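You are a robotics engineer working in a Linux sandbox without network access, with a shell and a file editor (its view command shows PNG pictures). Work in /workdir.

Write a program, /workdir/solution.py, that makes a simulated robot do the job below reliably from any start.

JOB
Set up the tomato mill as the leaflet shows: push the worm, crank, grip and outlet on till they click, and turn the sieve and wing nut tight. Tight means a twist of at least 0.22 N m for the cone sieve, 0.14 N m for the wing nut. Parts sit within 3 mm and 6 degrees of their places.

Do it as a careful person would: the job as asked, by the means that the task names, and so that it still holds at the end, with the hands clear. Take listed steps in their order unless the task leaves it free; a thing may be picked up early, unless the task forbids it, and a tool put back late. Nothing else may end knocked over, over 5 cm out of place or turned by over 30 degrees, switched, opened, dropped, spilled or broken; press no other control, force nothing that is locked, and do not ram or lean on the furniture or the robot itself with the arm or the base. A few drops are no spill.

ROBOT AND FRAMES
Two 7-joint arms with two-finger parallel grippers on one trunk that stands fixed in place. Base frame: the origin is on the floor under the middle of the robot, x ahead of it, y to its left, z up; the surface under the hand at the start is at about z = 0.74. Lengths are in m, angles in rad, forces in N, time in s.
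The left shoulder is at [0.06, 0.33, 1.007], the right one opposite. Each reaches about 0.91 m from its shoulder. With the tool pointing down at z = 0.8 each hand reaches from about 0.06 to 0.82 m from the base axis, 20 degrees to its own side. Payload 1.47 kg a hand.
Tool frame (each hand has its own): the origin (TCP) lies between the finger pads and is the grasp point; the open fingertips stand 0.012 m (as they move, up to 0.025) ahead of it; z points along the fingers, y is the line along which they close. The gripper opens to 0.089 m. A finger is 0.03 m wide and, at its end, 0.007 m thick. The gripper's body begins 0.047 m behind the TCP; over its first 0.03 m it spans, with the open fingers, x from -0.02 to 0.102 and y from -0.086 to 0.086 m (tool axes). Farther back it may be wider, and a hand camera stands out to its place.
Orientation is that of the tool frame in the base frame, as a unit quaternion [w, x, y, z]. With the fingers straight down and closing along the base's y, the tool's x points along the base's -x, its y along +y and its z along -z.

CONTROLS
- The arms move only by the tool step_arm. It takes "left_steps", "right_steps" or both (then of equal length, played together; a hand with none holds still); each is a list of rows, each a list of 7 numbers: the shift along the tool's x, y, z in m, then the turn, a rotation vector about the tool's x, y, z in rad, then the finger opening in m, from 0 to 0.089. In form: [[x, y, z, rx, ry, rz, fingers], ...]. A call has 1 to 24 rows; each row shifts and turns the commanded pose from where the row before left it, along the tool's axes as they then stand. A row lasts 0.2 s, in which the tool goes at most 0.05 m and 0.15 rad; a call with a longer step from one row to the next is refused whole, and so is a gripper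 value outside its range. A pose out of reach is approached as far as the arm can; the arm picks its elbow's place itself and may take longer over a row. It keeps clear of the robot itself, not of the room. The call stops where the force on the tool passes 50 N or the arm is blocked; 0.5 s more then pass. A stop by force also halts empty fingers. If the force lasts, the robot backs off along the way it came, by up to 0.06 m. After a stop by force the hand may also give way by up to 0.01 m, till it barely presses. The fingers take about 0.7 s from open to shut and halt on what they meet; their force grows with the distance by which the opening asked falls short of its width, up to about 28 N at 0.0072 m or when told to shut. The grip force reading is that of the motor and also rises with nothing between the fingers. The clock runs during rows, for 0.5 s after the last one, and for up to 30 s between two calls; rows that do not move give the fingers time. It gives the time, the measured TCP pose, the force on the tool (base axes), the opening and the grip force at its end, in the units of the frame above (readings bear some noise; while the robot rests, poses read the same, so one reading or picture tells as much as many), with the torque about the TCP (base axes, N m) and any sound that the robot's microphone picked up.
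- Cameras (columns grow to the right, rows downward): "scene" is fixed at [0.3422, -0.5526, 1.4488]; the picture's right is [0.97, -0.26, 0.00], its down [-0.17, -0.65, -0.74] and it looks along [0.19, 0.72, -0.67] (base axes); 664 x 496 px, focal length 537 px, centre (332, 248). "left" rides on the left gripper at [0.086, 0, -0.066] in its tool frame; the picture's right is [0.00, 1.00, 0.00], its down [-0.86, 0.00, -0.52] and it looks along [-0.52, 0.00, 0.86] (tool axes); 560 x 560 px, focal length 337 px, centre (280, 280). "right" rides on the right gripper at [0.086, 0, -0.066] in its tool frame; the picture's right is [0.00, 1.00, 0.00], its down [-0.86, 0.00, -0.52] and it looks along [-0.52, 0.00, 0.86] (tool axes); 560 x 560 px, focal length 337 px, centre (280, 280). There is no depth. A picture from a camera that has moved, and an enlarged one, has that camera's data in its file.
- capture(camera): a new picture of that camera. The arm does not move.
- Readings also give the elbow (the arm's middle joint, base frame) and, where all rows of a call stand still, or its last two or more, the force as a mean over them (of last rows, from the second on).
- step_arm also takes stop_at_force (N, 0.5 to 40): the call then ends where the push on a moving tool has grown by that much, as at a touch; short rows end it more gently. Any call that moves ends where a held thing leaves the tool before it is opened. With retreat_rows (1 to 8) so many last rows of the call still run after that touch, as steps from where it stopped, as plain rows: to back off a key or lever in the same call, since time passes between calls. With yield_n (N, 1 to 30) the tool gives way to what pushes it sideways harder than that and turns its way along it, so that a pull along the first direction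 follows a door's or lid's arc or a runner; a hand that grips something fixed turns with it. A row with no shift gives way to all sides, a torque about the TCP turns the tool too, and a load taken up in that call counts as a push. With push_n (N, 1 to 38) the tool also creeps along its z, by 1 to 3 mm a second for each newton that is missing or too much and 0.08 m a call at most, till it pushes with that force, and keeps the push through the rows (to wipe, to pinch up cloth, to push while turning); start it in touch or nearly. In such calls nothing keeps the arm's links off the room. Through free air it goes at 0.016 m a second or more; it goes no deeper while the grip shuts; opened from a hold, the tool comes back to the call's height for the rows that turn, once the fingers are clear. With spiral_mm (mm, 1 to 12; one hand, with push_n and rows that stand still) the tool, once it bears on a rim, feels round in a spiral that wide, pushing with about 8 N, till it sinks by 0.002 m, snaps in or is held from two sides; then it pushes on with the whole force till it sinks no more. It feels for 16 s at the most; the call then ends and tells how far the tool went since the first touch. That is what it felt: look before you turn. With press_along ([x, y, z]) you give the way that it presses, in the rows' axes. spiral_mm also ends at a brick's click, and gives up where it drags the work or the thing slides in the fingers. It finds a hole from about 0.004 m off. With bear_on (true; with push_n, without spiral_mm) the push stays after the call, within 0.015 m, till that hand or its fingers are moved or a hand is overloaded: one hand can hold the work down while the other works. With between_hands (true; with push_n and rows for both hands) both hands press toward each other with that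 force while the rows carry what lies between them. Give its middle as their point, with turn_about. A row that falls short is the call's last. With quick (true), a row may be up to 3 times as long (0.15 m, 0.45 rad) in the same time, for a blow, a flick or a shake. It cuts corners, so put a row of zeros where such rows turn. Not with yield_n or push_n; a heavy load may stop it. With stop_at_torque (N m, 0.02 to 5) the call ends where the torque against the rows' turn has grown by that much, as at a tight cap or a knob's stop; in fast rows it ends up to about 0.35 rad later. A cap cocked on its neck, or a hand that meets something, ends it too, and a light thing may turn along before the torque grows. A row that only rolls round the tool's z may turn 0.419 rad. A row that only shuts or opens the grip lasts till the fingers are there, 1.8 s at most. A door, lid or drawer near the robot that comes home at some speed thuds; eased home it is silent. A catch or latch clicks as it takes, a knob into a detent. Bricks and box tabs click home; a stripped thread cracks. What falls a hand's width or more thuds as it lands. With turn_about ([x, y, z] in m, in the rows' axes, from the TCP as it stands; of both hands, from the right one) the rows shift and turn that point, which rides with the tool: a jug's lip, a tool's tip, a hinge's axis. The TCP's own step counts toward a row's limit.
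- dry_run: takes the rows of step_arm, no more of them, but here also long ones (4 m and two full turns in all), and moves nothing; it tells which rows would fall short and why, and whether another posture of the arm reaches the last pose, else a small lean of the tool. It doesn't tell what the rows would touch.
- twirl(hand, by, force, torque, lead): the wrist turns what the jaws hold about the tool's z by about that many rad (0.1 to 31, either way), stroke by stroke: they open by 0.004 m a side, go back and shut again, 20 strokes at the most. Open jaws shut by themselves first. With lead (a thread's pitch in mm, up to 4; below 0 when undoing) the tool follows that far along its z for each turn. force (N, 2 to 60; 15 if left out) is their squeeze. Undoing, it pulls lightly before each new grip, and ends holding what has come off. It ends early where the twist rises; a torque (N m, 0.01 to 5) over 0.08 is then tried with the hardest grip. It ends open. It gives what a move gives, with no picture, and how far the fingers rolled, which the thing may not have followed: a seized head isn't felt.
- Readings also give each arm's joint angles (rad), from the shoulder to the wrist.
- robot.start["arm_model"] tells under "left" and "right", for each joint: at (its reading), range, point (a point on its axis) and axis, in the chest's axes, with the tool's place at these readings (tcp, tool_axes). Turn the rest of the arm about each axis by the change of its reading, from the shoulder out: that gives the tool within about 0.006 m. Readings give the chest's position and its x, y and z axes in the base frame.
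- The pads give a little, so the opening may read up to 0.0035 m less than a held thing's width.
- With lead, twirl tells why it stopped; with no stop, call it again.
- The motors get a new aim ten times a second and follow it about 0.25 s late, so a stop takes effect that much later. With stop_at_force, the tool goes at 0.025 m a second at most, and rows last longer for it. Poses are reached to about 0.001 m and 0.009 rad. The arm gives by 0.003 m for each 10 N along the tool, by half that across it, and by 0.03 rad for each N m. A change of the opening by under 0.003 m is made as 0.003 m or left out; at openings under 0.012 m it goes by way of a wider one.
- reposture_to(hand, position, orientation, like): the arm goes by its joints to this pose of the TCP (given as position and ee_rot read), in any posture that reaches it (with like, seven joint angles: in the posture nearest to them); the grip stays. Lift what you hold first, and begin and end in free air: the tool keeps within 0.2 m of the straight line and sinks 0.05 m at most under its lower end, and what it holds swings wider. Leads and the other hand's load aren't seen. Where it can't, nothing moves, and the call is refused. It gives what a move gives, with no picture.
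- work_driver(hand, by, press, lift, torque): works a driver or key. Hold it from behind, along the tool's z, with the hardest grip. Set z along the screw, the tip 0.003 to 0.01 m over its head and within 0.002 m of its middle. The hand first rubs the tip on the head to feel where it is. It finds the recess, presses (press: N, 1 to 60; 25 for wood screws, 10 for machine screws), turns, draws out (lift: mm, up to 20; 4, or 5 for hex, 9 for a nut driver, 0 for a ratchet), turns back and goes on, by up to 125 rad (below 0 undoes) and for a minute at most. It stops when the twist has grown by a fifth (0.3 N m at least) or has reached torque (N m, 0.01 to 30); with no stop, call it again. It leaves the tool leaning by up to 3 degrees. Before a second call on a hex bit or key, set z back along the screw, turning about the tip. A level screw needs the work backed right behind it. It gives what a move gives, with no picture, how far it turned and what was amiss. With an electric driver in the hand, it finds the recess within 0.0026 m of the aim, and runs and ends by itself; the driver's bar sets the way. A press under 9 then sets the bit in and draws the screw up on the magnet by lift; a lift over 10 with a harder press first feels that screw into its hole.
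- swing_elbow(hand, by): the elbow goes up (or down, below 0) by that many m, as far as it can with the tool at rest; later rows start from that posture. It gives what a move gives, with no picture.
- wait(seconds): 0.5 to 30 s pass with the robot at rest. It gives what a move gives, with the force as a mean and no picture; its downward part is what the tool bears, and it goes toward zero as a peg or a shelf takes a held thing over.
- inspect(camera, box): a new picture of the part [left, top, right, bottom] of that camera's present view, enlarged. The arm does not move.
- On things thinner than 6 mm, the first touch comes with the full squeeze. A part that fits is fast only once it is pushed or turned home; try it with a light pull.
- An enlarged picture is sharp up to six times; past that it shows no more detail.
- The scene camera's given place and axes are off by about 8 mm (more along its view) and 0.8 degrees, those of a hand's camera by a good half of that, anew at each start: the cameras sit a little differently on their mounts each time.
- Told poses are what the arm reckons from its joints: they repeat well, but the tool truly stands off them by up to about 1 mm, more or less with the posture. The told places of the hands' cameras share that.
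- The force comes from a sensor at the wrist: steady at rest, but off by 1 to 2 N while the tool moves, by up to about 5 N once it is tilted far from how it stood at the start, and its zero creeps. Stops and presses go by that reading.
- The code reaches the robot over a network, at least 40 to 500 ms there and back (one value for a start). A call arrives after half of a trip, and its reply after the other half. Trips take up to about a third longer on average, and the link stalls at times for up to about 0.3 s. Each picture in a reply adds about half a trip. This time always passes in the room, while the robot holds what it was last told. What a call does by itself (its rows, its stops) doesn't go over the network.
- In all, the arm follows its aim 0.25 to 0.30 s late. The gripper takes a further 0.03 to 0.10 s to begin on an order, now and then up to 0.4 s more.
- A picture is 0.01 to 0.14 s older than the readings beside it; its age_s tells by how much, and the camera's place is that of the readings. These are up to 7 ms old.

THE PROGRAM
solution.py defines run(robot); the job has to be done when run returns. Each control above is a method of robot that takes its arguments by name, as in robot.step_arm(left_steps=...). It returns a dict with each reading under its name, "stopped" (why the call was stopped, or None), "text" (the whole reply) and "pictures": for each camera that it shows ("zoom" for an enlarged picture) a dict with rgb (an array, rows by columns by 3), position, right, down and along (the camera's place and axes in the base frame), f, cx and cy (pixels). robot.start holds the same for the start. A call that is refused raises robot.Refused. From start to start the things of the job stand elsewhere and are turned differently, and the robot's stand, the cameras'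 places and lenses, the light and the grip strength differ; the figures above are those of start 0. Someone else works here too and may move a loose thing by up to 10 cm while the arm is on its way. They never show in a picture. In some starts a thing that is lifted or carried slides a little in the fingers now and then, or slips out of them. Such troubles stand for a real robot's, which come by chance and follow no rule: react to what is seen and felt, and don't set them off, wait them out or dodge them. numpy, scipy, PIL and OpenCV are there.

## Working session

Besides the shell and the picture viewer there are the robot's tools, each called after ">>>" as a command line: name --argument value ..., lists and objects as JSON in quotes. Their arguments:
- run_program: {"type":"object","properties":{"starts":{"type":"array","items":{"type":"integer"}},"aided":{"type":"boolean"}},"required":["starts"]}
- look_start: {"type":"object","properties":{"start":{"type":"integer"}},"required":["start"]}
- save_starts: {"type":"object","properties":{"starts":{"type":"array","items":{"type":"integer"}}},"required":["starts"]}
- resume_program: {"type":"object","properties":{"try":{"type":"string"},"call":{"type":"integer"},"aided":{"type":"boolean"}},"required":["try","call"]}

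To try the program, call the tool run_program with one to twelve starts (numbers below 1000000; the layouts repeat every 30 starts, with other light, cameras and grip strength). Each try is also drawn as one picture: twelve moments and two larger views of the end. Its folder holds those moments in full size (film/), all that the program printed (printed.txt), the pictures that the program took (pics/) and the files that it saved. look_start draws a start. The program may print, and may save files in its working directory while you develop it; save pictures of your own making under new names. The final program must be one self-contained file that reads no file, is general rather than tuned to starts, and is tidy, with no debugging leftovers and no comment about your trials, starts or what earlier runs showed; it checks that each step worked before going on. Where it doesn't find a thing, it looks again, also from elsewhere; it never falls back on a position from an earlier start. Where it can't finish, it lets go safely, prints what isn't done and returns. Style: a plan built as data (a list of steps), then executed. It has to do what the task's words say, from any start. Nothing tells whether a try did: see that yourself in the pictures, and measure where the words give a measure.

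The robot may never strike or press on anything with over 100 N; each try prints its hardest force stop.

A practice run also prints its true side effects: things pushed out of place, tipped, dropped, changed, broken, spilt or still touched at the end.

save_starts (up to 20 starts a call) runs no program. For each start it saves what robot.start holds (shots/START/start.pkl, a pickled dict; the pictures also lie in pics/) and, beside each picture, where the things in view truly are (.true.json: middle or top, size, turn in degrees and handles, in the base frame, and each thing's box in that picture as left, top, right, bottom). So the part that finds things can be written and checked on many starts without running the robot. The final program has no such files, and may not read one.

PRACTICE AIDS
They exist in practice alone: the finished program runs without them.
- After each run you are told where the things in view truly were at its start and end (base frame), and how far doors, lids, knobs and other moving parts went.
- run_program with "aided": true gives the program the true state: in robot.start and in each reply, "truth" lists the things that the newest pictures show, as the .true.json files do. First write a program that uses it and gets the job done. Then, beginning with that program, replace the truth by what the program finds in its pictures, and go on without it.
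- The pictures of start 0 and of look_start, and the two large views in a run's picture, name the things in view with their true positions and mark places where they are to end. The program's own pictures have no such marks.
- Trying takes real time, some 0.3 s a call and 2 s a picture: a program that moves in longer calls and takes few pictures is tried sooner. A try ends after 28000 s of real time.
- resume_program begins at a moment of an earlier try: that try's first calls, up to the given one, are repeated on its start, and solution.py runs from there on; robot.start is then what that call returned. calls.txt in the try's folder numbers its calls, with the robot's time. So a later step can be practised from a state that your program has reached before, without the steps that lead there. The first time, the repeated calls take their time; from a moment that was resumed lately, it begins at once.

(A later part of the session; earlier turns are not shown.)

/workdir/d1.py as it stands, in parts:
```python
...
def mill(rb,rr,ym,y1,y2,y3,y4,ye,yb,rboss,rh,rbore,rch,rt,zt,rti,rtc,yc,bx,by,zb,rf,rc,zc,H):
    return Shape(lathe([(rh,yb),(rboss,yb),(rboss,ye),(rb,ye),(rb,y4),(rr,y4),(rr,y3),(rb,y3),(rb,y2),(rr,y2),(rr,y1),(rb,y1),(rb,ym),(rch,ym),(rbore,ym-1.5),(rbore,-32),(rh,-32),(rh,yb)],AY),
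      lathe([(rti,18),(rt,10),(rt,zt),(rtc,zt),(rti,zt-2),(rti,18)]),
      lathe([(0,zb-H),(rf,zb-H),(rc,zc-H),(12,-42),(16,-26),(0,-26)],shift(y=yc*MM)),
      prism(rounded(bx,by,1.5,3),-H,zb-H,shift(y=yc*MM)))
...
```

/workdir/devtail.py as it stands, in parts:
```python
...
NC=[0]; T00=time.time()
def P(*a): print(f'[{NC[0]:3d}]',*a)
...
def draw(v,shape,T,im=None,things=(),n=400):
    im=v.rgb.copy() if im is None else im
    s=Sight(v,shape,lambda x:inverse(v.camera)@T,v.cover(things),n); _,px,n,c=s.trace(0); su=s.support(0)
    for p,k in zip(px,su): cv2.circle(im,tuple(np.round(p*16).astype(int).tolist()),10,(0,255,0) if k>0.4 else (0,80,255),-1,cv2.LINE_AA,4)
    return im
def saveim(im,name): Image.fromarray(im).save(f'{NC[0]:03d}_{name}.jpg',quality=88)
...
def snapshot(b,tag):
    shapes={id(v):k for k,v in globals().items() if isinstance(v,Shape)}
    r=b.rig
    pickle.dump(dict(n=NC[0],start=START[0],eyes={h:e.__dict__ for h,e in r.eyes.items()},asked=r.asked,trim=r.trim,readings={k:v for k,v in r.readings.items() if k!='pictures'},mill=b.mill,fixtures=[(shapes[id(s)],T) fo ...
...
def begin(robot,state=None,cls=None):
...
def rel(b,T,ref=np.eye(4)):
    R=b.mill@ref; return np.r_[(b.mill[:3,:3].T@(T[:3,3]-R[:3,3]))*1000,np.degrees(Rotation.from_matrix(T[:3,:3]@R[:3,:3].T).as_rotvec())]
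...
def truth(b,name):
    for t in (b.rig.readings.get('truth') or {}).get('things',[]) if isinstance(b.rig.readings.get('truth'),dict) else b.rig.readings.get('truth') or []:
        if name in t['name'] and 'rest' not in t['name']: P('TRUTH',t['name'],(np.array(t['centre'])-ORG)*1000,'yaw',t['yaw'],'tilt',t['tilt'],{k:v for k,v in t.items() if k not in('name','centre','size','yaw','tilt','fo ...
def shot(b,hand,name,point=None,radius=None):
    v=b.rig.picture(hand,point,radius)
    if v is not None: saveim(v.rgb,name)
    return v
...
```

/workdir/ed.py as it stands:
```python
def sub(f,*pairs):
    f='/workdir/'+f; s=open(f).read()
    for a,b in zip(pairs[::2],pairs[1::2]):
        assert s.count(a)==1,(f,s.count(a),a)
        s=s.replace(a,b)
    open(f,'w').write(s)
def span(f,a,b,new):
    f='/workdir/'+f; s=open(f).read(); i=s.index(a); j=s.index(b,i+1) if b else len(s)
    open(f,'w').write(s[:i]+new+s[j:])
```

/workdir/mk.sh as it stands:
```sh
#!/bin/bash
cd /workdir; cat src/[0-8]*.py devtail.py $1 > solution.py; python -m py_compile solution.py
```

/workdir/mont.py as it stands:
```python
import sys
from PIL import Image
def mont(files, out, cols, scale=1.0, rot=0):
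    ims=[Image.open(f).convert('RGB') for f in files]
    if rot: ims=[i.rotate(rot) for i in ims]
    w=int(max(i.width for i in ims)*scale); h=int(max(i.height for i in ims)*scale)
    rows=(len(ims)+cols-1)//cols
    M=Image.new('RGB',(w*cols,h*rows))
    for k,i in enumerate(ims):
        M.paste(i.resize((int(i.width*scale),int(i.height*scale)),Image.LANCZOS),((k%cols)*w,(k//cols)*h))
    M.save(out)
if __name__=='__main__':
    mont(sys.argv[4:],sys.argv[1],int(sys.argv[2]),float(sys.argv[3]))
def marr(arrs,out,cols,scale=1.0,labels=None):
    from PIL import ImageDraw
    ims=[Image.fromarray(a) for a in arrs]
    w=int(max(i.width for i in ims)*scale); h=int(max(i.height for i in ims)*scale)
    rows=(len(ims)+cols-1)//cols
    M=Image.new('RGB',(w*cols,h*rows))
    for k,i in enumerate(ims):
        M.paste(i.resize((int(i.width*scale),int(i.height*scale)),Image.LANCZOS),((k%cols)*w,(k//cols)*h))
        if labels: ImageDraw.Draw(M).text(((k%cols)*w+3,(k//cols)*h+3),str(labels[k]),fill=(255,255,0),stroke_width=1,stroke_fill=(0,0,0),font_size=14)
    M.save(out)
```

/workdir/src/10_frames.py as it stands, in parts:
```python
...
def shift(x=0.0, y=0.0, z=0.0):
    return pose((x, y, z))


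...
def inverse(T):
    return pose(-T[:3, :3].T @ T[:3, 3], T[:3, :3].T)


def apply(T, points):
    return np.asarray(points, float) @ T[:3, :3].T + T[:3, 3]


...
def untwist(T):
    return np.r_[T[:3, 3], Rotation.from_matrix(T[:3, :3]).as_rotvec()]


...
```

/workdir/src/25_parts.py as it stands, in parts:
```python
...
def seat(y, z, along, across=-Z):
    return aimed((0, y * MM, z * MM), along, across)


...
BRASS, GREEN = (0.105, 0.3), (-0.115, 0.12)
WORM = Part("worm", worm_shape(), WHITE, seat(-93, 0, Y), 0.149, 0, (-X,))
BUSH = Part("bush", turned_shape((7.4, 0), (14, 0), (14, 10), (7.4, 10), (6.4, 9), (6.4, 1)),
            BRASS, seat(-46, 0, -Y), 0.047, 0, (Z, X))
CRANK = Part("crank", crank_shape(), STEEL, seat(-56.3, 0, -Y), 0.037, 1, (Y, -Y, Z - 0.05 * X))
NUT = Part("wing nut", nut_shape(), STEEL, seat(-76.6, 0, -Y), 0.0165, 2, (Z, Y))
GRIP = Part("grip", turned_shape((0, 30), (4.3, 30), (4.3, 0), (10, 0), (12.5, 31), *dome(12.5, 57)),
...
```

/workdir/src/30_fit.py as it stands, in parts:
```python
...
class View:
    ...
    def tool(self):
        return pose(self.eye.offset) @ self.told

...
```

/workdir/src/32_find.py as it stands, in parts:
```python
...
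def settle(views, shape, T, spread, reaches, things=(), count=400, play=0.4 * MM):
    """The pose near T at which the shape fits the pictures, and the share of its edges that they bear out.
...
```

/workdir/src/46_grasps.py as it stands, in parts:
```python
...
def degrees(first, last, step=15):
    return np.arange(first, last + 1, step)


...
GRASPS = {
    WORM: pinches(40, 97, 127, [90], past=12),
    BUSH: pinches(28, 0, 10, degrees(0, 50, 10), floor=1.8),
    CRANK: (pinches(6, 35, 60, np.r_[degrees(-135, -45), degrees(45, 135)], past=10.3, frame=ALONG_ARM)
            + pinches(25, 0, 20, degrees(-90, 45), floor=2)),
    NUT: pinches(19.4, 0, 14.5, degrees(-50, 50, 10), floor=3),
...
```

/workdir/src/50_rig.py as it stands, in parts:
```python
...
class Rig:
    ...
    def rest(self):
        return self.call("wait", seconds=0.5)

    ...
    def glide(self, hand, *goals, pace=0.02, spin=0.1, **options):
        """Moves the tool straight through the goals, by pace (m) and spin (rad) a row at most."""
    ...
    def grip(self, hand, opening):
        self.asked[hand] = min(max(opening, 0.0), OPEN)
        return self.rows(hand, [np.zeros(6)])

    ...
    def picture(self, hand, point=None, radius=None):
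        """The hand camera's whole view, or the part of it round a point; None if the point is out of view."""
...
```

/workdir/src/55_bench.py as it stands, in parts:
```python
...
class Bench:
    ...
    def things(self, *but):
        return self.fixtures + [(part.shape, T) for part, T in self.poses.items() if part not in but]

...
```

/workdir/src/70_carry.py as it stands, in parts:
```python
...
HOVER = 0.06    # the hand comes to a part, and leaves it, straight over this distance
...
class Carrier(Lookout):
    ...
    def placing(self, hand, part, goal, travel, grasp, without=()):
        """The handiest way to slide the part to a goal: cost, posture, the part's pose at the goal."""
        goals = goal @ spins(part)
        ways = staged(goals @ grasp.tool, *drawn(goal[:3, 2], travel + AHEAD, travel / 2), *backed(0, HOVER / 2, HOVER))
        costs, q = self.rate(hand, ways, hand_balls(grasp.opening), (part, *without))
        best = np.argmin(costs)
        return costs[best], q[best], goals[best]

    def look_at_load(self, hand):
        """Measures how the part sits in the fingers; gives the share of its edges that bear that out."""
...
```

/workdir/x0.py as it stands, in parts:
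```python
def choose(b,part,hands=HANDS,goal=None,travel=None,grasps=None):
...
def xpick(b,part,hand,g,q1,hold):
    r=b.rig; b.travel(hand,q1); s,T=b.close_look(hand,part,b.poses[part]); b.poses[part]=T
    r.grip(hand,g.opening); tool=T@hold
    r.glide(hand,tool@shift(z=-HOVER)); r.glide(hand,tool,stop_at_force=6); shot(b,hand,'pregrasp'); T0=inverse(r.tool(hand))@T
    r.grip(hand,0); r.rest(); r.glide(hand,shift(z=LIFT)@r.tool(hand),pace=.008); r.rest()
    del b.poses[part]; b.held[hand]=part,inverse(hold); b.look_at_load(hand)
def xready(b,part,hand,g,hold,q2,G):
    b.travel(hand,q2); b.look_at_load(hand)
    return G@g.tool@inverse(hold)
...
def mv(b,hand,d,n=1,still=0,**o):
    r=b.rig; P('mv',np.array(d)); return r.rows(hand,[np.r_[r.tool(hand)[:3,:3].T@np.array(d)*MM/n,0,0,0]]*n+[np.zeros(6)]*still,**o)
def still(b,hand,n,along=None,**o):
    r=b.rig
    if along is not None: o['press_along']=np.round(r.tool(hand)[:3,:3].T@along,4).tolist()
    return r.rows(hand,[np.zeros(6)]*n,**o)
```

>>> resume_program --try "013_start0" --call 103 --aided true

```text
start 0: the program ran to its end; ended at 262 s after 32 calls; force stops 0; side effects: tm worm is still touched; picture: runs/014_start0/film.png
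truly, at the start (base frame, m): brass bush middle [0.642, -0.152, 0.745], turned -152.0 degrees; red hopper middle [0.436, 0.39, 0.778], turned 28.0 degrees; beech pusher middle [0.498, -0.118, 0.796], turned 177.0 degrees; sauce dish middle [0.657, 0.298, 0.758], turned 63.0 degrees; skin cup middle [0.721, 0.121, 0.763], turned 150.0 degrees; white worm middle [0.431, 0.171, 0.766], turned 88.0 degrees; cone sieve middle [0.515, 0.238, 0.794], turned 110.0 degrees; skin outlet middle [0.631, 0.141, 0.759], turned -26.0 degrees; mill crank middle [0.501, -0.019, 0.752], turned -9.0 degrees; wing nut middle [0.377, -0.178, 0.753], turned 72.0 degrees; crank grip middle [0.706, -0.129, 0.768], turned -20.0 degrees; oak stave middle [0.545, -0.249, 0.801], turned -180.0 degrees; worm rest middle [0.43, 0.16, 0.751], turned -92.0 degrees
truly, at the end (base frame, m): brass bush middle [0.642, -0.152, 0.745], turned -152.0 degrees; beech pusher middle [0.498, -0.118, 0.796], turned 177.0 degrees; sauce dish middle [0.657, 0.298, 0.758], turned 63.0 degrees; skin cup middle [0.721, 0.121, 0.763], turned 150.0 degrees; white worm middle [0.65, 0.044, 0.87], turned -180.0 degrees; cone sieve middle [0.515, 0.238, 0.794], turned 110.0 degrees; skin outlet middle [0.631, 0.141, 0.759], turned -26.0 degrees; mill crank middle [0.501, -0.019, 0.752], turned -9.0 degrees; wing nut middle [0.377, -0.178, 0.753], turned 72.0 degrees; crank grip middle [0.706, -0.129, 0.768], turned -20.0 degrees; tomato mill leaflet middle [0.889, 0.179, 0.873], turned -88.0 degrees; worm rest middle [0.43, 0.16, 0.751], turned -92.0 degrees; oak stave middle [0.545, -0.249, 0.801], turned -180.0 degrees; oak stave middle [0.585, -0.249, 0.801], turned -180.0 degrees; oak stave middle [0.545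, -0.301, 0.801], turned -180.0 degrees; oak stave middle [0.625, -0.249, 0.801], turned -180.0 degrees
```

```bash
cd /workdir && ./lg "" 500; tail -20 $(ls -d runs/* | tail -1)/printed.txt
```

```text
/workdir/runs/014_start0
 104 t=218.0 l {push_n: 6, yield_n: 2, press_along: [-0.9967, 0.0081, -0.0813]} p=[-4.1 78.98 16.62] F=[-2.2 6.6 0. ] M=[ 0.11 -0.03 -0.11] g=38.5/28.0 
 105 t=219.8 l {push_n: 9, yield_n: 2, press_along: [-0.9963, 0.0058, -0.0859]} p=[-3.9 78.88 16.42] F=[-2. 8.2 -0.6] M=[ 0.2 -0.04 -0.12] g=38.5/27.5 
 106 t=221.7 l {push_n: 12, yield_n: 2, press_along: [-0.9959, 0.0049, -0.0902]} p=[-4. 78.78 16.42] F=[-2.1 11.4 -0.3] M=[ 0.24 -0.04 -0.14] g=38.5/27.5 
 107 t=223.6 l {push_n: 15, yield_n: 2, press_along: [-0.9956, 0.0039, -0.0932]} p=[-4.1 78.68 16.32] F=[-2.1 14.4 0.1] M=[ 0.29 -0.07 -0.16] g=38.5/27.9 
 108 t=225.5 l {push_n: 18, yield_n: 2, press_along: [-0.9951, 0.0019, -0.0992]} p=[-4.3 78.48 16.32] F=[-1. 17.1 -0.6] M=[ 0.4 -0.05 -0.16] g=38.5/27.6 
 109 t=227.4 l {push_n: 21, yield_n: 2, press_along: [-0.9947, -0.0005, -0.1024]} p=[-4.4 77.68 16.62] F=[-4. 21.4 1.2] M=[ 0.47 0.01 -0.2 ] g=38.5/27.2 | heard: snap
[109] [stopped, text, t, left_position, left_ee_rot, left_contact_force, left_mean force, left_wrist_torque, left_finger_gap, left_gripper_force, left_joint angles, left_elbow, right_position, right_ee_rot, right_contact_force, right_mean force, right_wrist_torque, right_finger_gap, right_gripper_force, right_joint angles, right_elbow, "left joints allow a turn about the tools z of", chest position, chest axes, heard, truth, pictures]
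 110 t=229.1 l {yield_n: 1} p=[-4.4 77.68 16.62] F=[-5.4 21.5 1.6] M=[ 0.51 -0.15 -0.28] g=38.5/27.6 
 111 t=231.7 l {yield_n: 1} p=[-4.5 77.48 16.72] F=[-6.6 22.1 2.4] M=[ 0.5 -0.11 -0.13] g=38.5/27.9 
 112 t=232.9 wait l p=[-4.5 77.48 16.72] F=[-6.2 22. 1.8] M=[ 0.46 -0.29 -0.25] g=38.5/27.4 
[112] mv [ 0 -2 0]
 113 t=233.8 l p=[-4.5 77.48 16.72] F=[-9.5 25.1 3.6] M=[ 0.49 -0.26 -0.27] g=38.5/27.8 
[113] mv [ 0 -2 0]
 114 t=234.8 l p=[-4.5 77.38 16.82] F=[-9.6 26.8 3.8] M=[ 0.55 -0.26 -0.29] g=38.5/27.9 
[114] mv [0 4 0]
 115 t=235.7 l p=[-4.5 77.38 16.82] F=[-6.7 22. 2.4] M=[ 0.54 -0.19 -0.16] g=38.5/27.7 
[115] mv [0 2 0]
 116 t=236.5 l p=[-4.4 77.48 16.72] F=[-6.4 19.9 1.9] M=[ 0.5 -0.25 -0.19] g=38.5/27.2 
[116] mv [ 0 -2 0]
 117 t=237.4 l p=[-4.4 77.38 16.72] F=[-7.1 22.2 2.5] M=[ 0.47 -0.24 -0.26] g=38.5/27.9 
[117] mv [0 0 2]
 118 t=238.3 l p=[-4.4 77.38 16.82] F=[-5.2 21.3 -0.4] M=[ 0.48 -0.31 -0.23] g=38.5/27.8 
[118] mv [0 0 2]
 119 t=239.2 l p=[-4.4 77.38 16.82] F=[-5.1 21.1 -2.1] M=[ 0.47 -0.27 -0.19] g=38.5/27.4 
[119] mv [ 0 0 -4]
 120 t=240.1 l p=[-4.4 77.38 16.82] F=[-4.7 21.2 1.5] M=[ 0.56 -0.07 -0.15] g=38.5/27.7 
[120] mv [2 0 0]
 121 t=241.0 l p=[-4.4 77.38 16.82] F=[-12.8 24.3 4.6] M=[ 0.44 -0.13 -0.19] g=38.5/27.7 
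[121] mv [2 0 0]
 122 t=241.8 l p=[-4.1 77.28 16.72] F=[-16. 25.3 5.4] M=[ 0.49 0.05 -0.27] g=38.5/28.4 
[122] mv [-4 0 0]
 123 t=242.7 l p=[-4.1 77.28 16.72] F=[-6.4 22.1 3. ] M=[ 0.51 0.11 -0.32] g=38.1/28.2 
[123] mv [ 0 -10 0]
 124 t=245.4 l {stop_at_force: 15} p=[-4.2 76.98 16.92] F=[-11.2 33.3 5.9] M=[ 0.67 0.14 -0.32] g=38.5/28.1 
 125 t=246.6 wait l p=[-4.2 76.98 16.92] F=[-11.1 33.3 5.9] M=[ 0.66 0.15 -0.31] g=38.5/28.0 
[125] mv [0 1 0]
 126 t=247.5 l p=[-4.2 76.98 16.92] F=[-11.4 32.4 5.8] M=[ 0.68 0.15 -0.28] g=38.5/27.9 
 127 t=248.6 wait l p=[-4.2 76.98 16.92] F=[-12.5 32.8 6.4] M=[ 0.64 0.05 -0.33] g=38.5/27.8 
[127] mv [ 0 10 0]
 128 t=253.3 l {stop_at_force: 4} p=[-4.2 77.18 16.72] F=[-6.1 20.9 3.7] M=[ 0.49 0.3 -0.06] g=38.5/28.1 
 129 t=254.5 wait l p=[-4.2 77.18 16.72] F=[-7.6 21.9 4.8] M=[ 0.36 0.3 -0.11] g=38.5/27.9 
[130] load worm 0.3990069880969786 change in tool [ 0.68 0.06 0.89 -0.06 -3.62 0.89] middle [-0.05 25. 1.01]
[130] TRUTH white worm [-0.31 25.65 -0.02] yaw -180.0 tilt 90 {}
 131 t=257.7 l {yield_n: 1} p=[-4.42 77.11 16.26] F=[-4.7 20.6 2.4] M=[ 0.41 0.06 -0.22] g=38.5/28.5 
 132 t=259.0 l p=[-3.62 77.01 15.96] F=[-4.4 20.2 0.4] M=[ 0.41 -0.46 -0.19] g=38.1/27.6 
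 133 t=260.3 l p=[-2.92 76.71 15.66] F=[-5.8 21.1 1.3] M=[ 0.38 -0.59 -0.21] g=38.1/27.3 
 134 t=261.6 l p=[-2.32 76.21 15.16] F=[-5.9 19.8 -0.6] M=[ 0.36 -0.78 -0.28] g=38.1/27.8 
[135] load worm 0.42233370458279573 change in tool [ 1.05 0.03 -1.07 0.14 -0.5 0.12] middle [-0.11 25.16 1.24]
[135] TRUTH white worm [-0.31 25.65 -0.02] yaw -180.0 tilt 90 {}
```

```bash
cd /workdir && python - <<'E'
from ed import *
sub('src/25_parts.py','seat(-93, 0, Y), 0.149','seat(-91.3, 0, Y), 0.1473','seat(-46, 0, -Y), 0.047','seat(-46, 0, -Y), 0.0453','seat(-56.3, 0, -Y), 0.037','seat(-56.3, 0, -Y), 0.035','seat(-76.6, 0, -Y), 0.0165','seat(-76.6, 0, -Y), 0.0147')
E
cat >> x0.py <<'E'
def where(b,hand,G):
    e=untwist(inverse(G)@b.rig.tool(hand)@b.held[hand][1]); P('at',e[:3]*1000,np.degrees(e[3:])); return e
def goto(b,hand,G,z,**o): 
    rep=b.rig.glide(hand,G@shift(z=z)@inverse(b.held[hand][1]),**o); where(b,hand,G); return rep
def xrelease(b,hand,part,G,opening,tag):
    r=b.rig; r.grip(hand,opening); r.glide(hand,r.tool(hand)@shift(z=-HOVER)); r.rest(); b.held.pop(hand); b.poses[part]=G; b.mounted.append(part)
    v=r.picture(hand,apply(G,part.shape.middle),part.shape.radius+.02); T,s=settle([v],part.shape,G,(.002,.003,.002,.02,.1,.02),(3,2,1,.6),b.things(part)); P('seated',s,rel(b,T,part.seat)); saveim(draw(v,part.shape,T,things=b.things(part)),'seated')
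    truth(b,part.name); snapshot(b,tag)
E
cat > e3.py <<'E'
def run(robot):
    b=begin(robot,'/workdir/runs/013_start0/state_114.pkl'); r=b.rig; b.poses[WORM]=b.poses[WORM]@shift(z=.0017)
    part=BUSH
    h,g,q1,hold,q2,G=choose(b,part); xpick(b,part,h,g,q1,hold); G=xready(b,part,h,g,hold,q2,G)
    goto(b,h,G,.055); goto(b,h,G,.050); r.rest(); b.look_at_load(h); snapshot(b,'ready')
    for k in range(3):
        rep=goto(b,h,G,-.008,stop_at_force=4,pace=.004)
        if where(b,h,G)[2]<.002: break
        still(b,h,2,Y,push_n=6,spiral_mm=3)
    b.look_at_load(h); xrelease(b,h,part,G,g.opening,'bush on')
E
./mk.sh "x0.py e3.py"
```

```text
(no output)
```

>>> resume_program --try "013_start0" --call 114 --aided true

```text
start 0: the program ran to its end; ended at 310 s after 34 calls; force stops 0; side effects: none; picture: runs/015_start0/film.png
truly, at the start (base frame, m): brass bush middle [0.642, -0.152, 0.745], turned -152.0 degrees; red hopper middle [0.436, 0.39, 0.778], turned 28.0 degrees; beech pusher middle [0.498, -0.118, 0.796], turned 177.0 degrees; sauce dish middle [0.657, 0.298, 0.758], turned 63.0 degrees; skin cup middle [0.721, 0.121, 0.763], turned 150.0 degrees; white worm middle [0.431, 0.171, 0.766], turned 88.0 degrees; cone sieve middle [0.515, 0.238, 0.794], turned 110.0 degrees; skin outlet middle [0.631, 0.141, 0.759], turned -26.0 degrees; mill crank middle [0.501, -0.019, 0.752], turned -9.0 degrees; wing nut middle [0.377, -0.178, 0.753], turned 72.0 degrees; crank grip middle [0.706, -0.129, 0.768], turned -20.0 degrees; oak stave middle [0.545, -0.249, 0.801], turned -180.0 degrees; worm rest middle [0.43, 0.16, 0.751], turned -92.0 degrees
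truly, at the end (base frame, m): brass bush middle [0.662, -0.106, 0.745], turned 112.0 degrees; red hopper middle [0.436, 0.39, 0.778], turned 28.0 degrees; beech pusher middle [0.498, -0.118, 0.796], turned 177.0 degrees; sauce dish middle [0.657, 0.298, 0.758], turned 63.0 degrees; skin cup middle [0.721, 0.121, 0.763], turned 150.0 degrees; white worm middle [0.65, 0.044, 0.87], turned -180.0 degrees; cone sieve middle [0.515, 0.238, 0.794], turned 110.0 degrees; skin outlet middle [0.631, 0.141, 0.759], turned -26.0 degrees; mill crank middle [0.501, -0.019, 0.752], turned -9.0 degrees; wing nut middle [0.377, -0.178, 0.753], turned 72.0 degrees; crank grip middle [0.706, -0.129, 0.768], turned -20.0 degrees; oak stave middle [0.665, -0.249, 0.801], turned -180.0 degrees; oak stave middle [0.625, -0.249, 0.801], turned -180.0 degrees; oak stave middle [0.705, -0.249, 0.801], turned -180.0 degrees; oak stave middle [0.585, -0.249, 0.801], turned -180.0 degrees; oak stave middle [0.545, -0.249, 0.801], turned -180.0 degrees
```

```bash
cd /workdir && cat > sh <<'E'
#!/bin/bash
cd /workdir; ./lg "" ${1:-400}; d=$(ls -d runs/* | tail -1); tail -12 $d/printed.txt; ls $d/*.jpg >/dev/null 2>&1 && python mont.py v/m1.png ${2:-4} ${3:-0.7} $d/*.jpg
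E
chmod +x sh; ./sh
```

```text
/workdir/runs/015_start0
[114] best 2.1808305 right 7 cpu 3.4991594139999993
 115 t=233.0 reposture_to l p=[-330.78 329.95 230.28] F=[-0.4 0.3 0.6] M=[-0.02 -0.05 0. ] g=49.9/0.0 dq 0.01 
 116 t=234.2 wait l p=[-330.28 329.55 230.68] F=[-0.2 -0.4 0.7] M=[ 0.06 -0.05 -0.01] g=49.9/0.0 
 117 t=236.2 reposture_to r p=[-115.55 -234.81 122.9 ] F=[-0.3 0.2 0.1] M=[-0.01 -0.03 0.01] g=88.9/0.0 dq 0.47 
 118 t=238.1 reposture_to r p=[ -35.96 -156.03 -49.26] F=[0.1 0.3 0.3] M=[-0.01 0.04 0. ] g=88.9/0.0 dq 0.04 
 119 t=239.2 wait r p=[ -35.96 -155.53 -49.16] F=[0.2 0.3 0.3] M=[-0.03 0.04 -0.01] g=88.9/0.0 
[120] close_look right bush 0.62 [ 643.3 -153.8 744.52] moved [0.63 0. ]
 121 t=241.4 r p=[ -35.05 -156.26 -49.01] F=[0.2 0.4 0.2] M=[-0.03 0.03 -0.02] g=44.0/0.0 
 122 t=242.2 r p=[ -35.05 -156.26 -49.01] F=[0.2 0.3 0.2] M=[-0.02 0.03 -0.01] g=44.0/0.0 
 123 t=245.3 r {stop_at_force: 6} p=[ -9.48 -170.63 -100.33] F=[0.3 0.1 0.3] M=[0.01 0.05 0.02] g=44.0/0.0 
 125 t=246.7 r p=[ -9.54 -170.01 -100.57] F=[0.1 0. 0.4] M=[-0.01 0.03 0.02] g=27.9/28.1 
 126 t=247.9 wait r p=[ -9.54 -170.01 -100.57] F=[0.2 0.1 0.3] M=[-0.03 0.03 0.01] g=27.9/27.9 
 127 t=250.0 r p=[ -9.86 -170.48 -60.17] F=[0.1 0.4 0.1] M=[-0.03 0.02 -0.02] g=0.0/22.8 STOP | stopped in row 6 (right hand): the held thing left the tool; the commanded pose is now the measured one
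 128 t=251.2 wait r p=[ -9.86 -170.48 -60.27] F=[0.1 0.4 0. ] M=[-0.03 0.01 -0.01] g=0.0/22.9 
[129] load bush 0.25732923942816704 change in tool [ 2.92 0.86 0.81 -1.48 -13.27 0.44] middle [ -3.54 -172.45 -86.08]
[129] TRUTH brass bush [ 11.69 -124.35 -125.02] yaw 112.0 tilt 180 {}
 130 t=253.7 reposture_to r p=[ -44.13 -160.61 -58.84] F=[-0.3 0.1 0.4] M=[ 0.01 -0.04 0.01] g=0.0/22.4 dq 0.02 
 131 t=255.5 reposture_to r p=[ 0.52 -133.88 2.13] F=[ 0.1 -1.1 0. ] M=[0.12 0.09 0.04] g=0.0/22.5 dq 0.02 
 132 t=256.7 wait r p=[ 0.52 -133.98 1.93] F=[ 0.1 -1. -0.2] M=[0.14 0.08 0.04] g=0.0/22.7 
[133] load bush 0.32392406151116787 change in tool [-0.39 -1.3 0.74 2.95 1.17 -0.92] middle [ -0.74 -106.85 -3.53]
[133] TRUTH brass bush [ 11.69 -124.35 -125.02] yaw 112.0 tilt 180 {}
 134 t=258.8 r p=[ 0.39 -132.16 0.55] F=[ 0.2 -1.4 -0.4] M=[0.16 0.1 0.07] g=0.0/22.3 
[134] at [-0.08 0.02 54.14] [-0.11 0.11 0.2 ]
 135 t=259.7 r p=[ 0.09 -128.86 0.45] F=[ 0. -1.2 -0.1] M=[0.11 0.08 0.03] g=0.0/23.2 
[135] at [-0.11 -0.35 50.85] [-0.2 0.04 -0.27]
 136 t=260.8 wait r p=[ 0.19 -129.06 0.45] F=[ 0. -1. -0.1] M=[0.11 0.08 0.03] g=0.0/23.2 
[137] load bush 0.22093181926614772 change in tool [ 1.99 0.61 -2.73 -1.55 -3.76 0.44] middle [ 0.76 -104.19 0.72]
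[137] TRUTH brass bush [ 11.69 -124.35 -125.02] yaw 112.0 tilt 180 {}
[137] SNAPSHOT ready real 61s cpu 13s
 138 t=263.2 r {stop_at_force: 4} p=[ 0.2 -117.82 -0.57] F=[ 0.4 -1.5 -0.3] M=[0.14 0.1 0.08] g=0.0/22.5 STOP | stopped in row 5 (right hand): dF
[138] at [ 0.75 0.97 41.9 ] [-0.39 -3.49 -0.25]
[138] at [ 0.75 0.97 41.9 ] [-0.39 -3.49 -0.25]
 139 t=280.5 r {push_n: 6, spiral_mm: 3, press_along: [0.2982, -0.025, 0.9542]} p=[ 1.71 -116.42 3.03] F=[-1.1 -7.3 1.7] M=[0.2 0.1 0.1] g=0.0/22.7 | the right tool went since the first touch: [0.0014, 0.0013, 0.0036]
 140 t=281.7 r {stop_at_force: 4} p=[ 0.61 -116.62 3.43] F=[-0.3 -3.5 0.7] M=[0.15 0.09 0.06] g=0.0/22.5 STOP | stopped in row 3 (right hand): dF
[140] at [-2.79 3.29 40.7 ] [-0.45 -2.98 -0.11]
[140] at [-2.79 3.29 40.7 ] [-0.45 -2.98 -0.11]
 141 t=299.0 r {push_n: 6, spiral_mm: 3, press_along: [0.2912, -0.0196, 0.9564]} p=[ 4.91 -114.72 3.83] F=[-0.6 -7.3 2.6] M=[0.22 0.1 0.07] g=0.0/22.6 | the right tool went since the first touch: [0.0045, 0.0016, 0.0004]
 142 t=300.2 r {stop_at_force: 4} p=[ 6.31 -114.82 3.83] F=[ 2.4 -3.4 0.7] M=[0.18 0.09 0.01] g=0.0/22.7 STOP | stopped in row 3 (right hand): dF
[142] at [-0.37 8.56 38.9 ] [-0.17 -2.82 -0.03]
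[142] at [-0.37 8.56 38.9 ] [-0.17 -2.82 -0.03]
 143 t=305.2 r {push_n: 6, spiral_mm: 3, press_along: [0.2866, -0.0224, 0.9578]} p=[ 9.4 -107.92 3.83] F=[ 0.3 -3. -0.3] M=[0.11 0.1 0.1 ] g=0.0/22.6 STOP | the right tool went since the first touch: [0.0032, 0.0069, 0.0004] | stopped in row 2 (right hand): it sank and bears again, or is held from two sides; the commanded pose is now the measured one
[144] load bush 0.43807720655363164 change in tool [ 2.03 -0.4 -2.06 0.77 9.59 -0.28] middle [ 9.51 -84.64 11.96]
[144] TRUTH brass bush [ 11.69 -124.35 -125.02] yaw 112.0 tilt 180 {}
 145 t=307.1 r p=[ 9.95 -108.85 4.42] F=[ 0.6 -3.7 0.5] M=[0.16 0.12 0.13] g=44.9/0.8 
 146 t=308.6 r p=[ 8.02 -164.77 21.24] F=[ 0.3 -1.2 -0.4] M=[0.15 0.11 0.08] g=43.6/0.1 
 147 t=309.8 wait r p=[ 8.12 -164.87 21.04] F=[ 0.1 -1.3 -0.3] M=[0.14 0.1 0.06] g=43.6/0.2 
[148] seated 0.18741156640096676 [ -0.43 1.61 -1.23 0.35 -30.08 -0.19]
[148] TRUTH brass bush [ 11.69 -124.35 -125.02] yaw 112.0 tilt 180 {}
[148] SNAPSHOT bush on real 111s cpu 14s
```

View /workdir/v/m1.png

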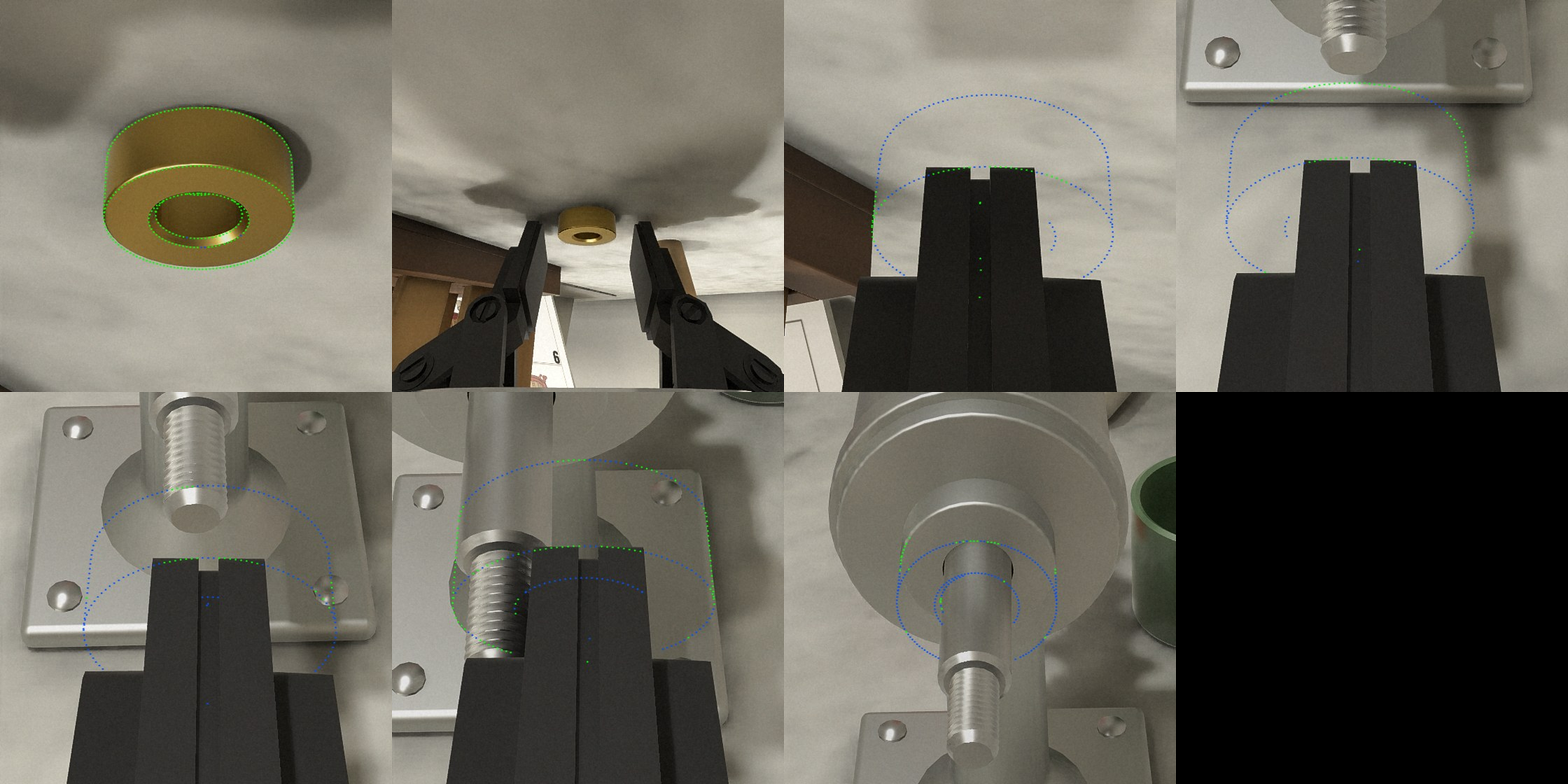

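```bash
cd /workdir && cat >> x0.py <<'E'
def resume(robot,run,n,call=None):
    import glob
    b=begin(robot,glob.glob(f'/workdir/runs/{run:03d}*/state_{n}.pkl')[0])
    if call: NC[0]=call; b.rig.readings.update(robot.start)
    return b,b.rig
E
cat > e3.py <<'E'
def run(robot):
    b,r=resume(robot,13,114,126); h='right'; r.asked[h]=0
    for k in range(9):
        shot(b,h,'lift',apply(r.tool(h),(0,0,.02)),.035); truth(b,'bush'); mv(b,h,(0,0,6))
E
./mk.sh "x0.py e3.py"
```

```text
(no output)
```

>>> resume_program --try "015_start0" --call 126 --aided true

```text
start 0: the program ran to its end; ended at 261 s after 18 calls; force stops 0; side effects: tm bush is still touched; picture: runs/016_start0/film.png
truly, at the start (base frame, m): brass bush middle [0.642, -0.152, 0.745], turned -152.0 degrees; red hopper middle [0.436, 0.39, 0.778], turned 28.0 degrees; beech pusher middle [0.498, -0.118, 0.796], turned 177.0 degrees; sauce dish middle [0.657, 0.298, 0.758], turned 63.0 degrees; skin cup middle [0.721, 0.121, 0.763], turned 150.0 degrees; white worm middle [0.431, 0.171, 0.766], turned 88.0 degrees; cone sieve middle [0.515, 0.238, 0.794], turned 110.0 degrees; skin outlet middle [0.631, 0.141, 0.759], turned -26.0 degrees; mill crank middle [0.501, -0.019, 0.752], turned -9.0 degrees; wing nut middle [0.377, -0.178, 0.753], turned 72.0 degrees; crank grip middle [0.706, -0.129, 0.768], turned -20.0 degrees; oak stave middle [0.545, -0.249, 0.801], turned -180.0 degrees; worm rest middle [0.43, 0.16, 0.751], turned -92.0 degrees
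truly, at the end (base frame, m): brass bush middle [0.642, -0.152, 0.799], turned -153.0 degrees; red hopper middle [0.436, 0.39, 0.778], turned 28.0 degrees; beech pusher middle [0.498, -0.118, 0.796], turned 177.0 degrees; sauce dish middle [0.657, 0.298, 0.758], turned 63.0 degrees; skin cup middle [0.721, 0.121, 0.763], turned 150.0 degrees; white worm middle [0.65, 0.044, 0.87], turned -180.0 degrees; skin outlet middle [0.631, 0.141, 0.759], turned -26.0 degrees; mill crank middle [0.501, -0.019, 0.752], turned -9.0 degrees; wing nut middle [0.377, -0.178, 0.753], turned 72.0 degrees; crank grip middle [0.706, -0.129, 0.768], turned -20.0 degrees; oak stave middle [0.625, -0.249, 0.801], turned -180.0 degrees; oak stave middle [0.665, -0.249, 0.801], turned -180.0 degrees; oak stave middle [0.585, -0.249, 0.801], turned -180.0 degrees; oak stave middle [0.705, -0.249, 0.801], turned -180.0 degrees; oak stave middle [0.545, -0.249, 0.801], turned -180.0 degrees; stave holder middle [0.625, -0.275, 0.752], turned -90.0 degrees
```

```bash
cd /workdir && ./sh 300 5 0.7 | grep -v mv
```

```text
/workdir/runs/016_start0
[127] TRUTH brass bush [ -7.31 -170.35 -125.02] yaw -153.0 tilt 0 {}
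 128 t=251.5 r p=[ -9.73 -170.5 -94.46] F=[ 0.2 0.3 -0.2] M=[-0.02 0.03 0. ] g=27.9/27.4 
[129] TRUTH brass bush [ -7.31 -170.35 -119.02] yaw -153.0 tilt 0 {}
 130 t=252.7 r p=[ -9.82 -170.78 -88.82] F=[ 0.4 0.4 -0.1] M=[-0.04 0.06 -0.02] g=27.9/27.8 
[131] TRUTH brass bush [ -8.31 -170.35 -113.02] yaw -153.0 tilt 0 {}
 132 t=253.8 r p=[ -9.66 -170.95 -82.76] F=[ 0. 0.4 -0.1] M=[-0.02 0.02 -0.01] g=27.9/27.7 
[133] TRUTH brass bush [ -8.31 -170.35 -107.02] yaw -153.0 tilt 0 {}
 134 t=255.0 r p=[ -10.13 -170.8 -75.7 ] F=[ 0.4 0.2 -0.6] M=[-0.02 0.04 -0.01] g=27.9/27.7 
[135] TRUTH brass bush [ -8.31 -170.35 -101.02] yaw -153.0 tilt 0 {}
 136 t=256.2 r p=[ -9.92 -170.49 -70.87] F=[0. 0.2 0. ] M=[0. 0.02 0.01] g=27.9/28.2 
[137] TRUTH brass bush [ -8.31 -170.35 -95.02] yaw -153.0 tilt 0 {}
 138 t=257.3 r p=[ -9.55 -170.53 -64.49] F=[ 0.1 0.3 -0.2] M=[-0.02 0.03 0. ] g=27.9/28.1 
[139] TRUTH brass bush [ -8.31 -170.35 -89.02] yaw -153.0 tilt 0 {}
 140 t=258.5 r p=[ -10.13 -170.81 -58.99] F=[-0.1 0.3 -0.1] M=[-0.02 0.01 0. ] g=27.9/27.8 
[141] TRUTH brass bush [ -8.31 -170.35 -83.02] yaw -153.0 tilt 0 {}
 142 t=259.6 r p=[ -9.45 -170.83 -52.19] F=[ 0.1 0.5 -0.1] M=[-0.05 0.04 -0.02] g=27.9/27.7 
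[143] TRUTH brass bush [ -8.31 -170.35 -77.02] yaw -153.0 tilt 0 {}
 144 t=260.8 r p=[ -9.92 -170.98 -46.39] F=[-0.2 0.4 -0.3] M=[-0.04 0. 0. ] g=27.9/28.0 
```

View /workdir/v/m1.png

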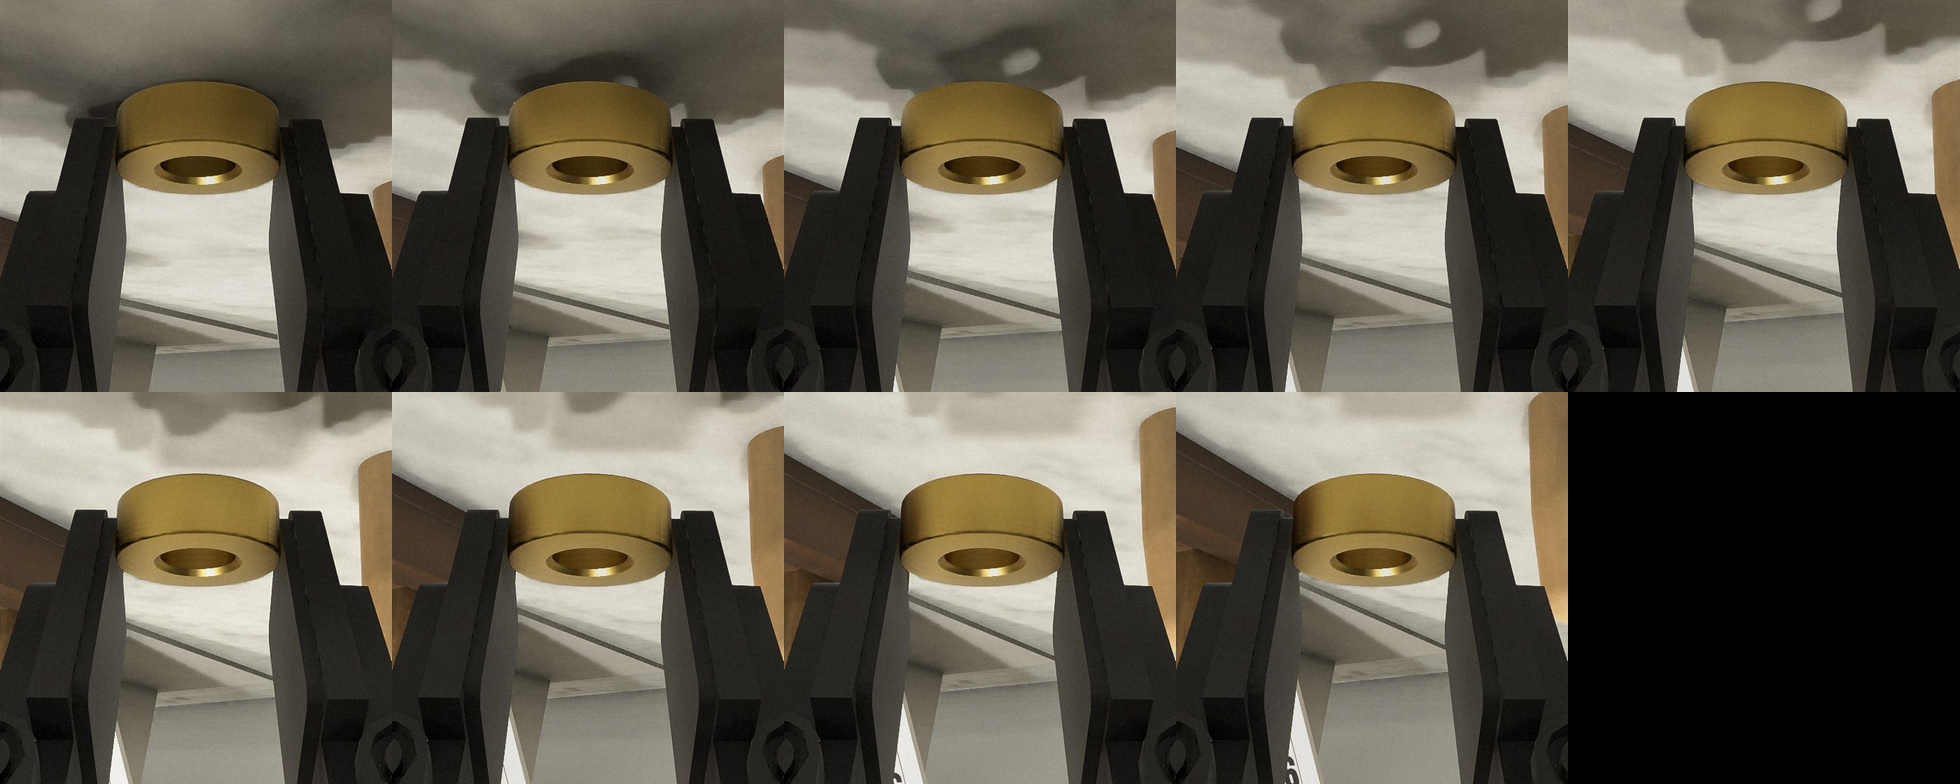

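```bash
cd /workdir && cat > e3.py <<'E'
def run(robot):
    b,r=resume(robot,13,114,144); h='right'; r.asked[h]=0; b.poses[WORM]=b.poses[WORM]@shift(z=.0017)
    part=BUSH; g=GRASPS[part][7]; hold=g.tool; _,q2,G=b.placing(h,part,b.mill@part.seat,part.travel,g); del b.poses[part]; b.held[h]=part,inverse(hold); b.look_at_load(h)
    G=xready(b,part,h,g,hold,q2,G)
    goto(b,h,G,.055); goto(b,h,G,.050); r.rest(); b.look_at_load(h); snapshot(b,'ready')
    for k in range(3):
        rep=goto(b,h,G,-.008,stop_at_force=4,pace=.004)
        if where(b,h,G)[2]<.002: break
        still(b,h,2,Y,push_n=6,spiral_mm=3)
    b.look_at_load(h); xrelease(b,h,part,G,g.opening,'bush on')
E
./mk.sh "x0.py e3.py"
```

```text
(no output)
```

>>> resume_program --try "016_start0" --call 144 --aided true

```text
start 0: the program ran to its end; ended at 288 s after 19 calls; force stops 0; side effects: none; picture: runs/017_start0/film.png
truly, at the start (base frame, m): brass bush middle [0.642, -0.152, 0.745], turned -152.0 degrees; red hopper middle [0.436, 0.39, 0.778], turned 28.0 degrees; beech pusher middle [0.498, -0.118, 0.796], turned 177.0 degrees; sauce dish middle [0.657, 0.298, 0.758], turned 63.0 degrees; skin cup middle [0.721, 0.121, 0.763], turned 150.0 degrees; white worm middle [0.431, 0.171, 0.766], turned 88.0 degrees; cone sieve middle [0.515, 0.238, 0.794], turned 110.0 degrees; skin outlet middle [0.631, 0.141, 0.759], turned -26.0 degrees; mill crank middle [0.501, -0.019, 0.752], turned -9.0 degrees; wing nut middle [0.377, -0.178, 0.753], turned 72.0 degrees; crank grip middle [0.706, -0.129, 0.768], turned -20.0 degrees; oak stave middle [0.545, -0.249, 0.801], turned -180.0 degrees; worm rest middle [0.43, 0.16, 0.751], turned -92.0 degrees
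truly, at the end (base frame, m): brass bush middle [0.65, -0.032, 0.87], turned -180.0 degrees; red hopper middle [0.436, 0.39, 0.778], turned 28.0 degrees; beech pusher middle [0.498, -0.118, 0.796], turned 177.0 degrees; sauce dish middle [0.657, 0.298, 0.758], turned 63.0 degrees; skin cup middle [0.721, 0.121, 0.763], turned 150.0 degrees; white worm middle [0.65, 0.044, 0.87], turned -180.0 degrees; cone sieve middle [0.515, 0.238, 0.794], turned 110.0 degrees; skin outlet middle [0.631, 0.141, 0.759], turned -26.0 degrees; mill crank middle [0.501, -0.019, 0.752], turned -9.0 degrees; wing nut middle [0.377, -0.178, 0.753], turned 72.0 degrees; crank grip middle [0.706, -0.129, 0.768], turned -20.0 degrees; oak stave middle [0.705, -0.249, 0.801], turned -180.0 degrees; oak stave middle [0.665, -0.301, 0.801], turned -180.0 degrees; oak stave middle [0.625, -0.301, 0.801], turned -180.0 degrees; oak stave middle [0.705, -0.301, 0.801], turned -180.0 degrees; stave holder middle [0.625, -0.275, 0.752], turned -90.0 degrees
```

```bash
cd /workdir && ./sh 300 5 0.7 | grep -v mv
```

```text
/workdir/runs/017_start0
[145] load bush 0.9000048319949517 change in tool [-0.51 0.02 0.2 0.12 0.43 -0.1 ] middle [ -7.15 -172.21 -70.75]
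[145] TRUTH brass bush [ -8.31 -170.35 -71.02] yaw -153.0 tilt 0 {}
 146 t=266.4 reposture_to r p=[ -17.12 -193.23 -14.72] F=[0.1 0.2 0. ] M=[-0.03 0.02 0.01] g=27.9/27.6 dq 0.03 
 147 t=267.8 reposture_to r p=[ -31.02 -157.58 -47.96] F=[ 0. -0.6 -0.8] M=[0.1 0.04 0.01] g=27.9/28.1 dq 0.01 
 148 t=269.2 reposture_to r p=[ 10.12 -139.55 62.79] F=[-0.1 -1. -0.4] M=[0.11 0.09 0.03] g=27.9/28.1 dq 0.01 
 149 t=270.2 reposture_to r p=[ 0.64 -132.15 2.99] F=[ 0.1 -0.5 -0.8] M=[0.12 0.09 0.06] g=27.9/27.9 dq 0.01 
 150 t=271.4 wait r p=[ 0.84 -133.25 2.39] F=[ 0.1 -1. -0.6] M=[0.13 0.09 0.05] g=27.9/27.9 
[151] load bush 0.8851130530360906 change in tool [-0.04 -0. -0.01 -0.09 0.11 0.01] middle [ 0.29 -107.9 -0.61]
[151] TRUTH brass bush [ 0.69 -107.35 -0.02] yaw -180.0 tilt 90 {}
 152 t=272.9 r p=[ -0.49 -131.36 3.12] F=[ 0.1 -1. -0.5] M=[0.11 0.08 0.04] g=27.9/27.8 
[152] at [ 0.12 0.45 55.72] [ 0.17 -0.09 0.02]
 153 t=273.8 r p=[ -0.7 -125.16 2.83] F=[ 0. -1.1 -0.7] M=[0.15 0.07 0.02] g=27.9/27.7 
[153] at [-0.19 0.43 49.52] [-0.26 -0.05 -0.04]
 154 t=274.9 wait r p=[ -0.6 -125.26 2.83] F=[ 0. -1.1 -0.7] M=[0.15 0.07 0.02] g=27.9/27.9 
[155] load bush 0.8918702088642745 change in tool [ 0.01 -0. -0.02 -0.02 0.02 -0.03] middle [ -0.41 -100.92 -0.13]
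[155] TRUTH brass bush [ -0.31 -100.35 0.98] yaw 179.0 tilt 90 {}
[155] SNAPSHOT ready real 43s cpu 7s
 156 t=277.8 r {stop_at_force: 4} p=[ -0.27 -103.34 2.71] F=[-0.6 -1.7 -0.7] M=[0.14 0.07 0.04] g=27.9/28.1 STOP | stopped in row 8 (right hand): dF
[156] at [-0.31 -0.03 27.72] [-0.37 -0.02 0.01]
[156] at [-0.31 -0.03 27.72] [-0.37 -0.02 0.01]
 157 t=282.2 r {push_n: 6, spiral_mm: 3, press_along: [0.5081, -0.0084, 0.8612]} p=[ -0.22 -75.34 2.24] F=[-0.1 -1.7 -0.7] M=[ 0.17 0.05 -0.01] g=27.9/27.8 STOP | the right tool went since the first touch: [-0.0002, 0.0279, -0.0004] | stopped in row 2 (right hand): it sank and bears again, or is hel
 158 t=283.3 r {stop_at_force: 4} p=[ -0.32 -75.34 2.14] F=[-0.2 -1.7 -0.4] M=[0.18 0.07 0.03] g=27.9/27.7 STOP | stopped in row 2 (right hand): dF
[158] at [-1.01 0.22 -0.27] [-0.04 0.24 -0.08]
[158] at [-1.01 0.22 -0.27] [-0.04 0.24 -0.08]
[159] load bush 0.6181850942443667 change in tool [-0.24 -0.02 0.17 0. 0.51 -0.01] middle [ -0.2 -50.63 -1.32]
[159] TRUTH brass bush [ -0.31 -50.35 -0.02] yaw 180.0 tilt 90 {}
 160 t=285.0 r p=[ -0.19 -75.29 1.84] F=[-0.1 -1.1 -0.4] M=[0.17 0.07 0.02] g=44.0/0.1 
 161 t=286.5 r p=[ 0.01 -127.26 32.33] F=[ 0. -1. -0.2] M=[0.12 0.09 0.03] g=44.0/0.0 
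 162 t=287.6 wait r p=[ 0.11 -127.06 32.03] F=[ 0. -0.9 -0.2] M=[0.12 0.08 0.03] g=44.0/0.0 
[163] seated 0.8071747326239594 [ -0.33 1. -1.43 -0.1 -179.53 -0.6 ]
[163] TRUTH brass bush [ -0.31 -50.35 -0.02] yaw -180.0 tilt 90 {}
[163] SNAPSHOT bush on real 58s cpu 8s
```

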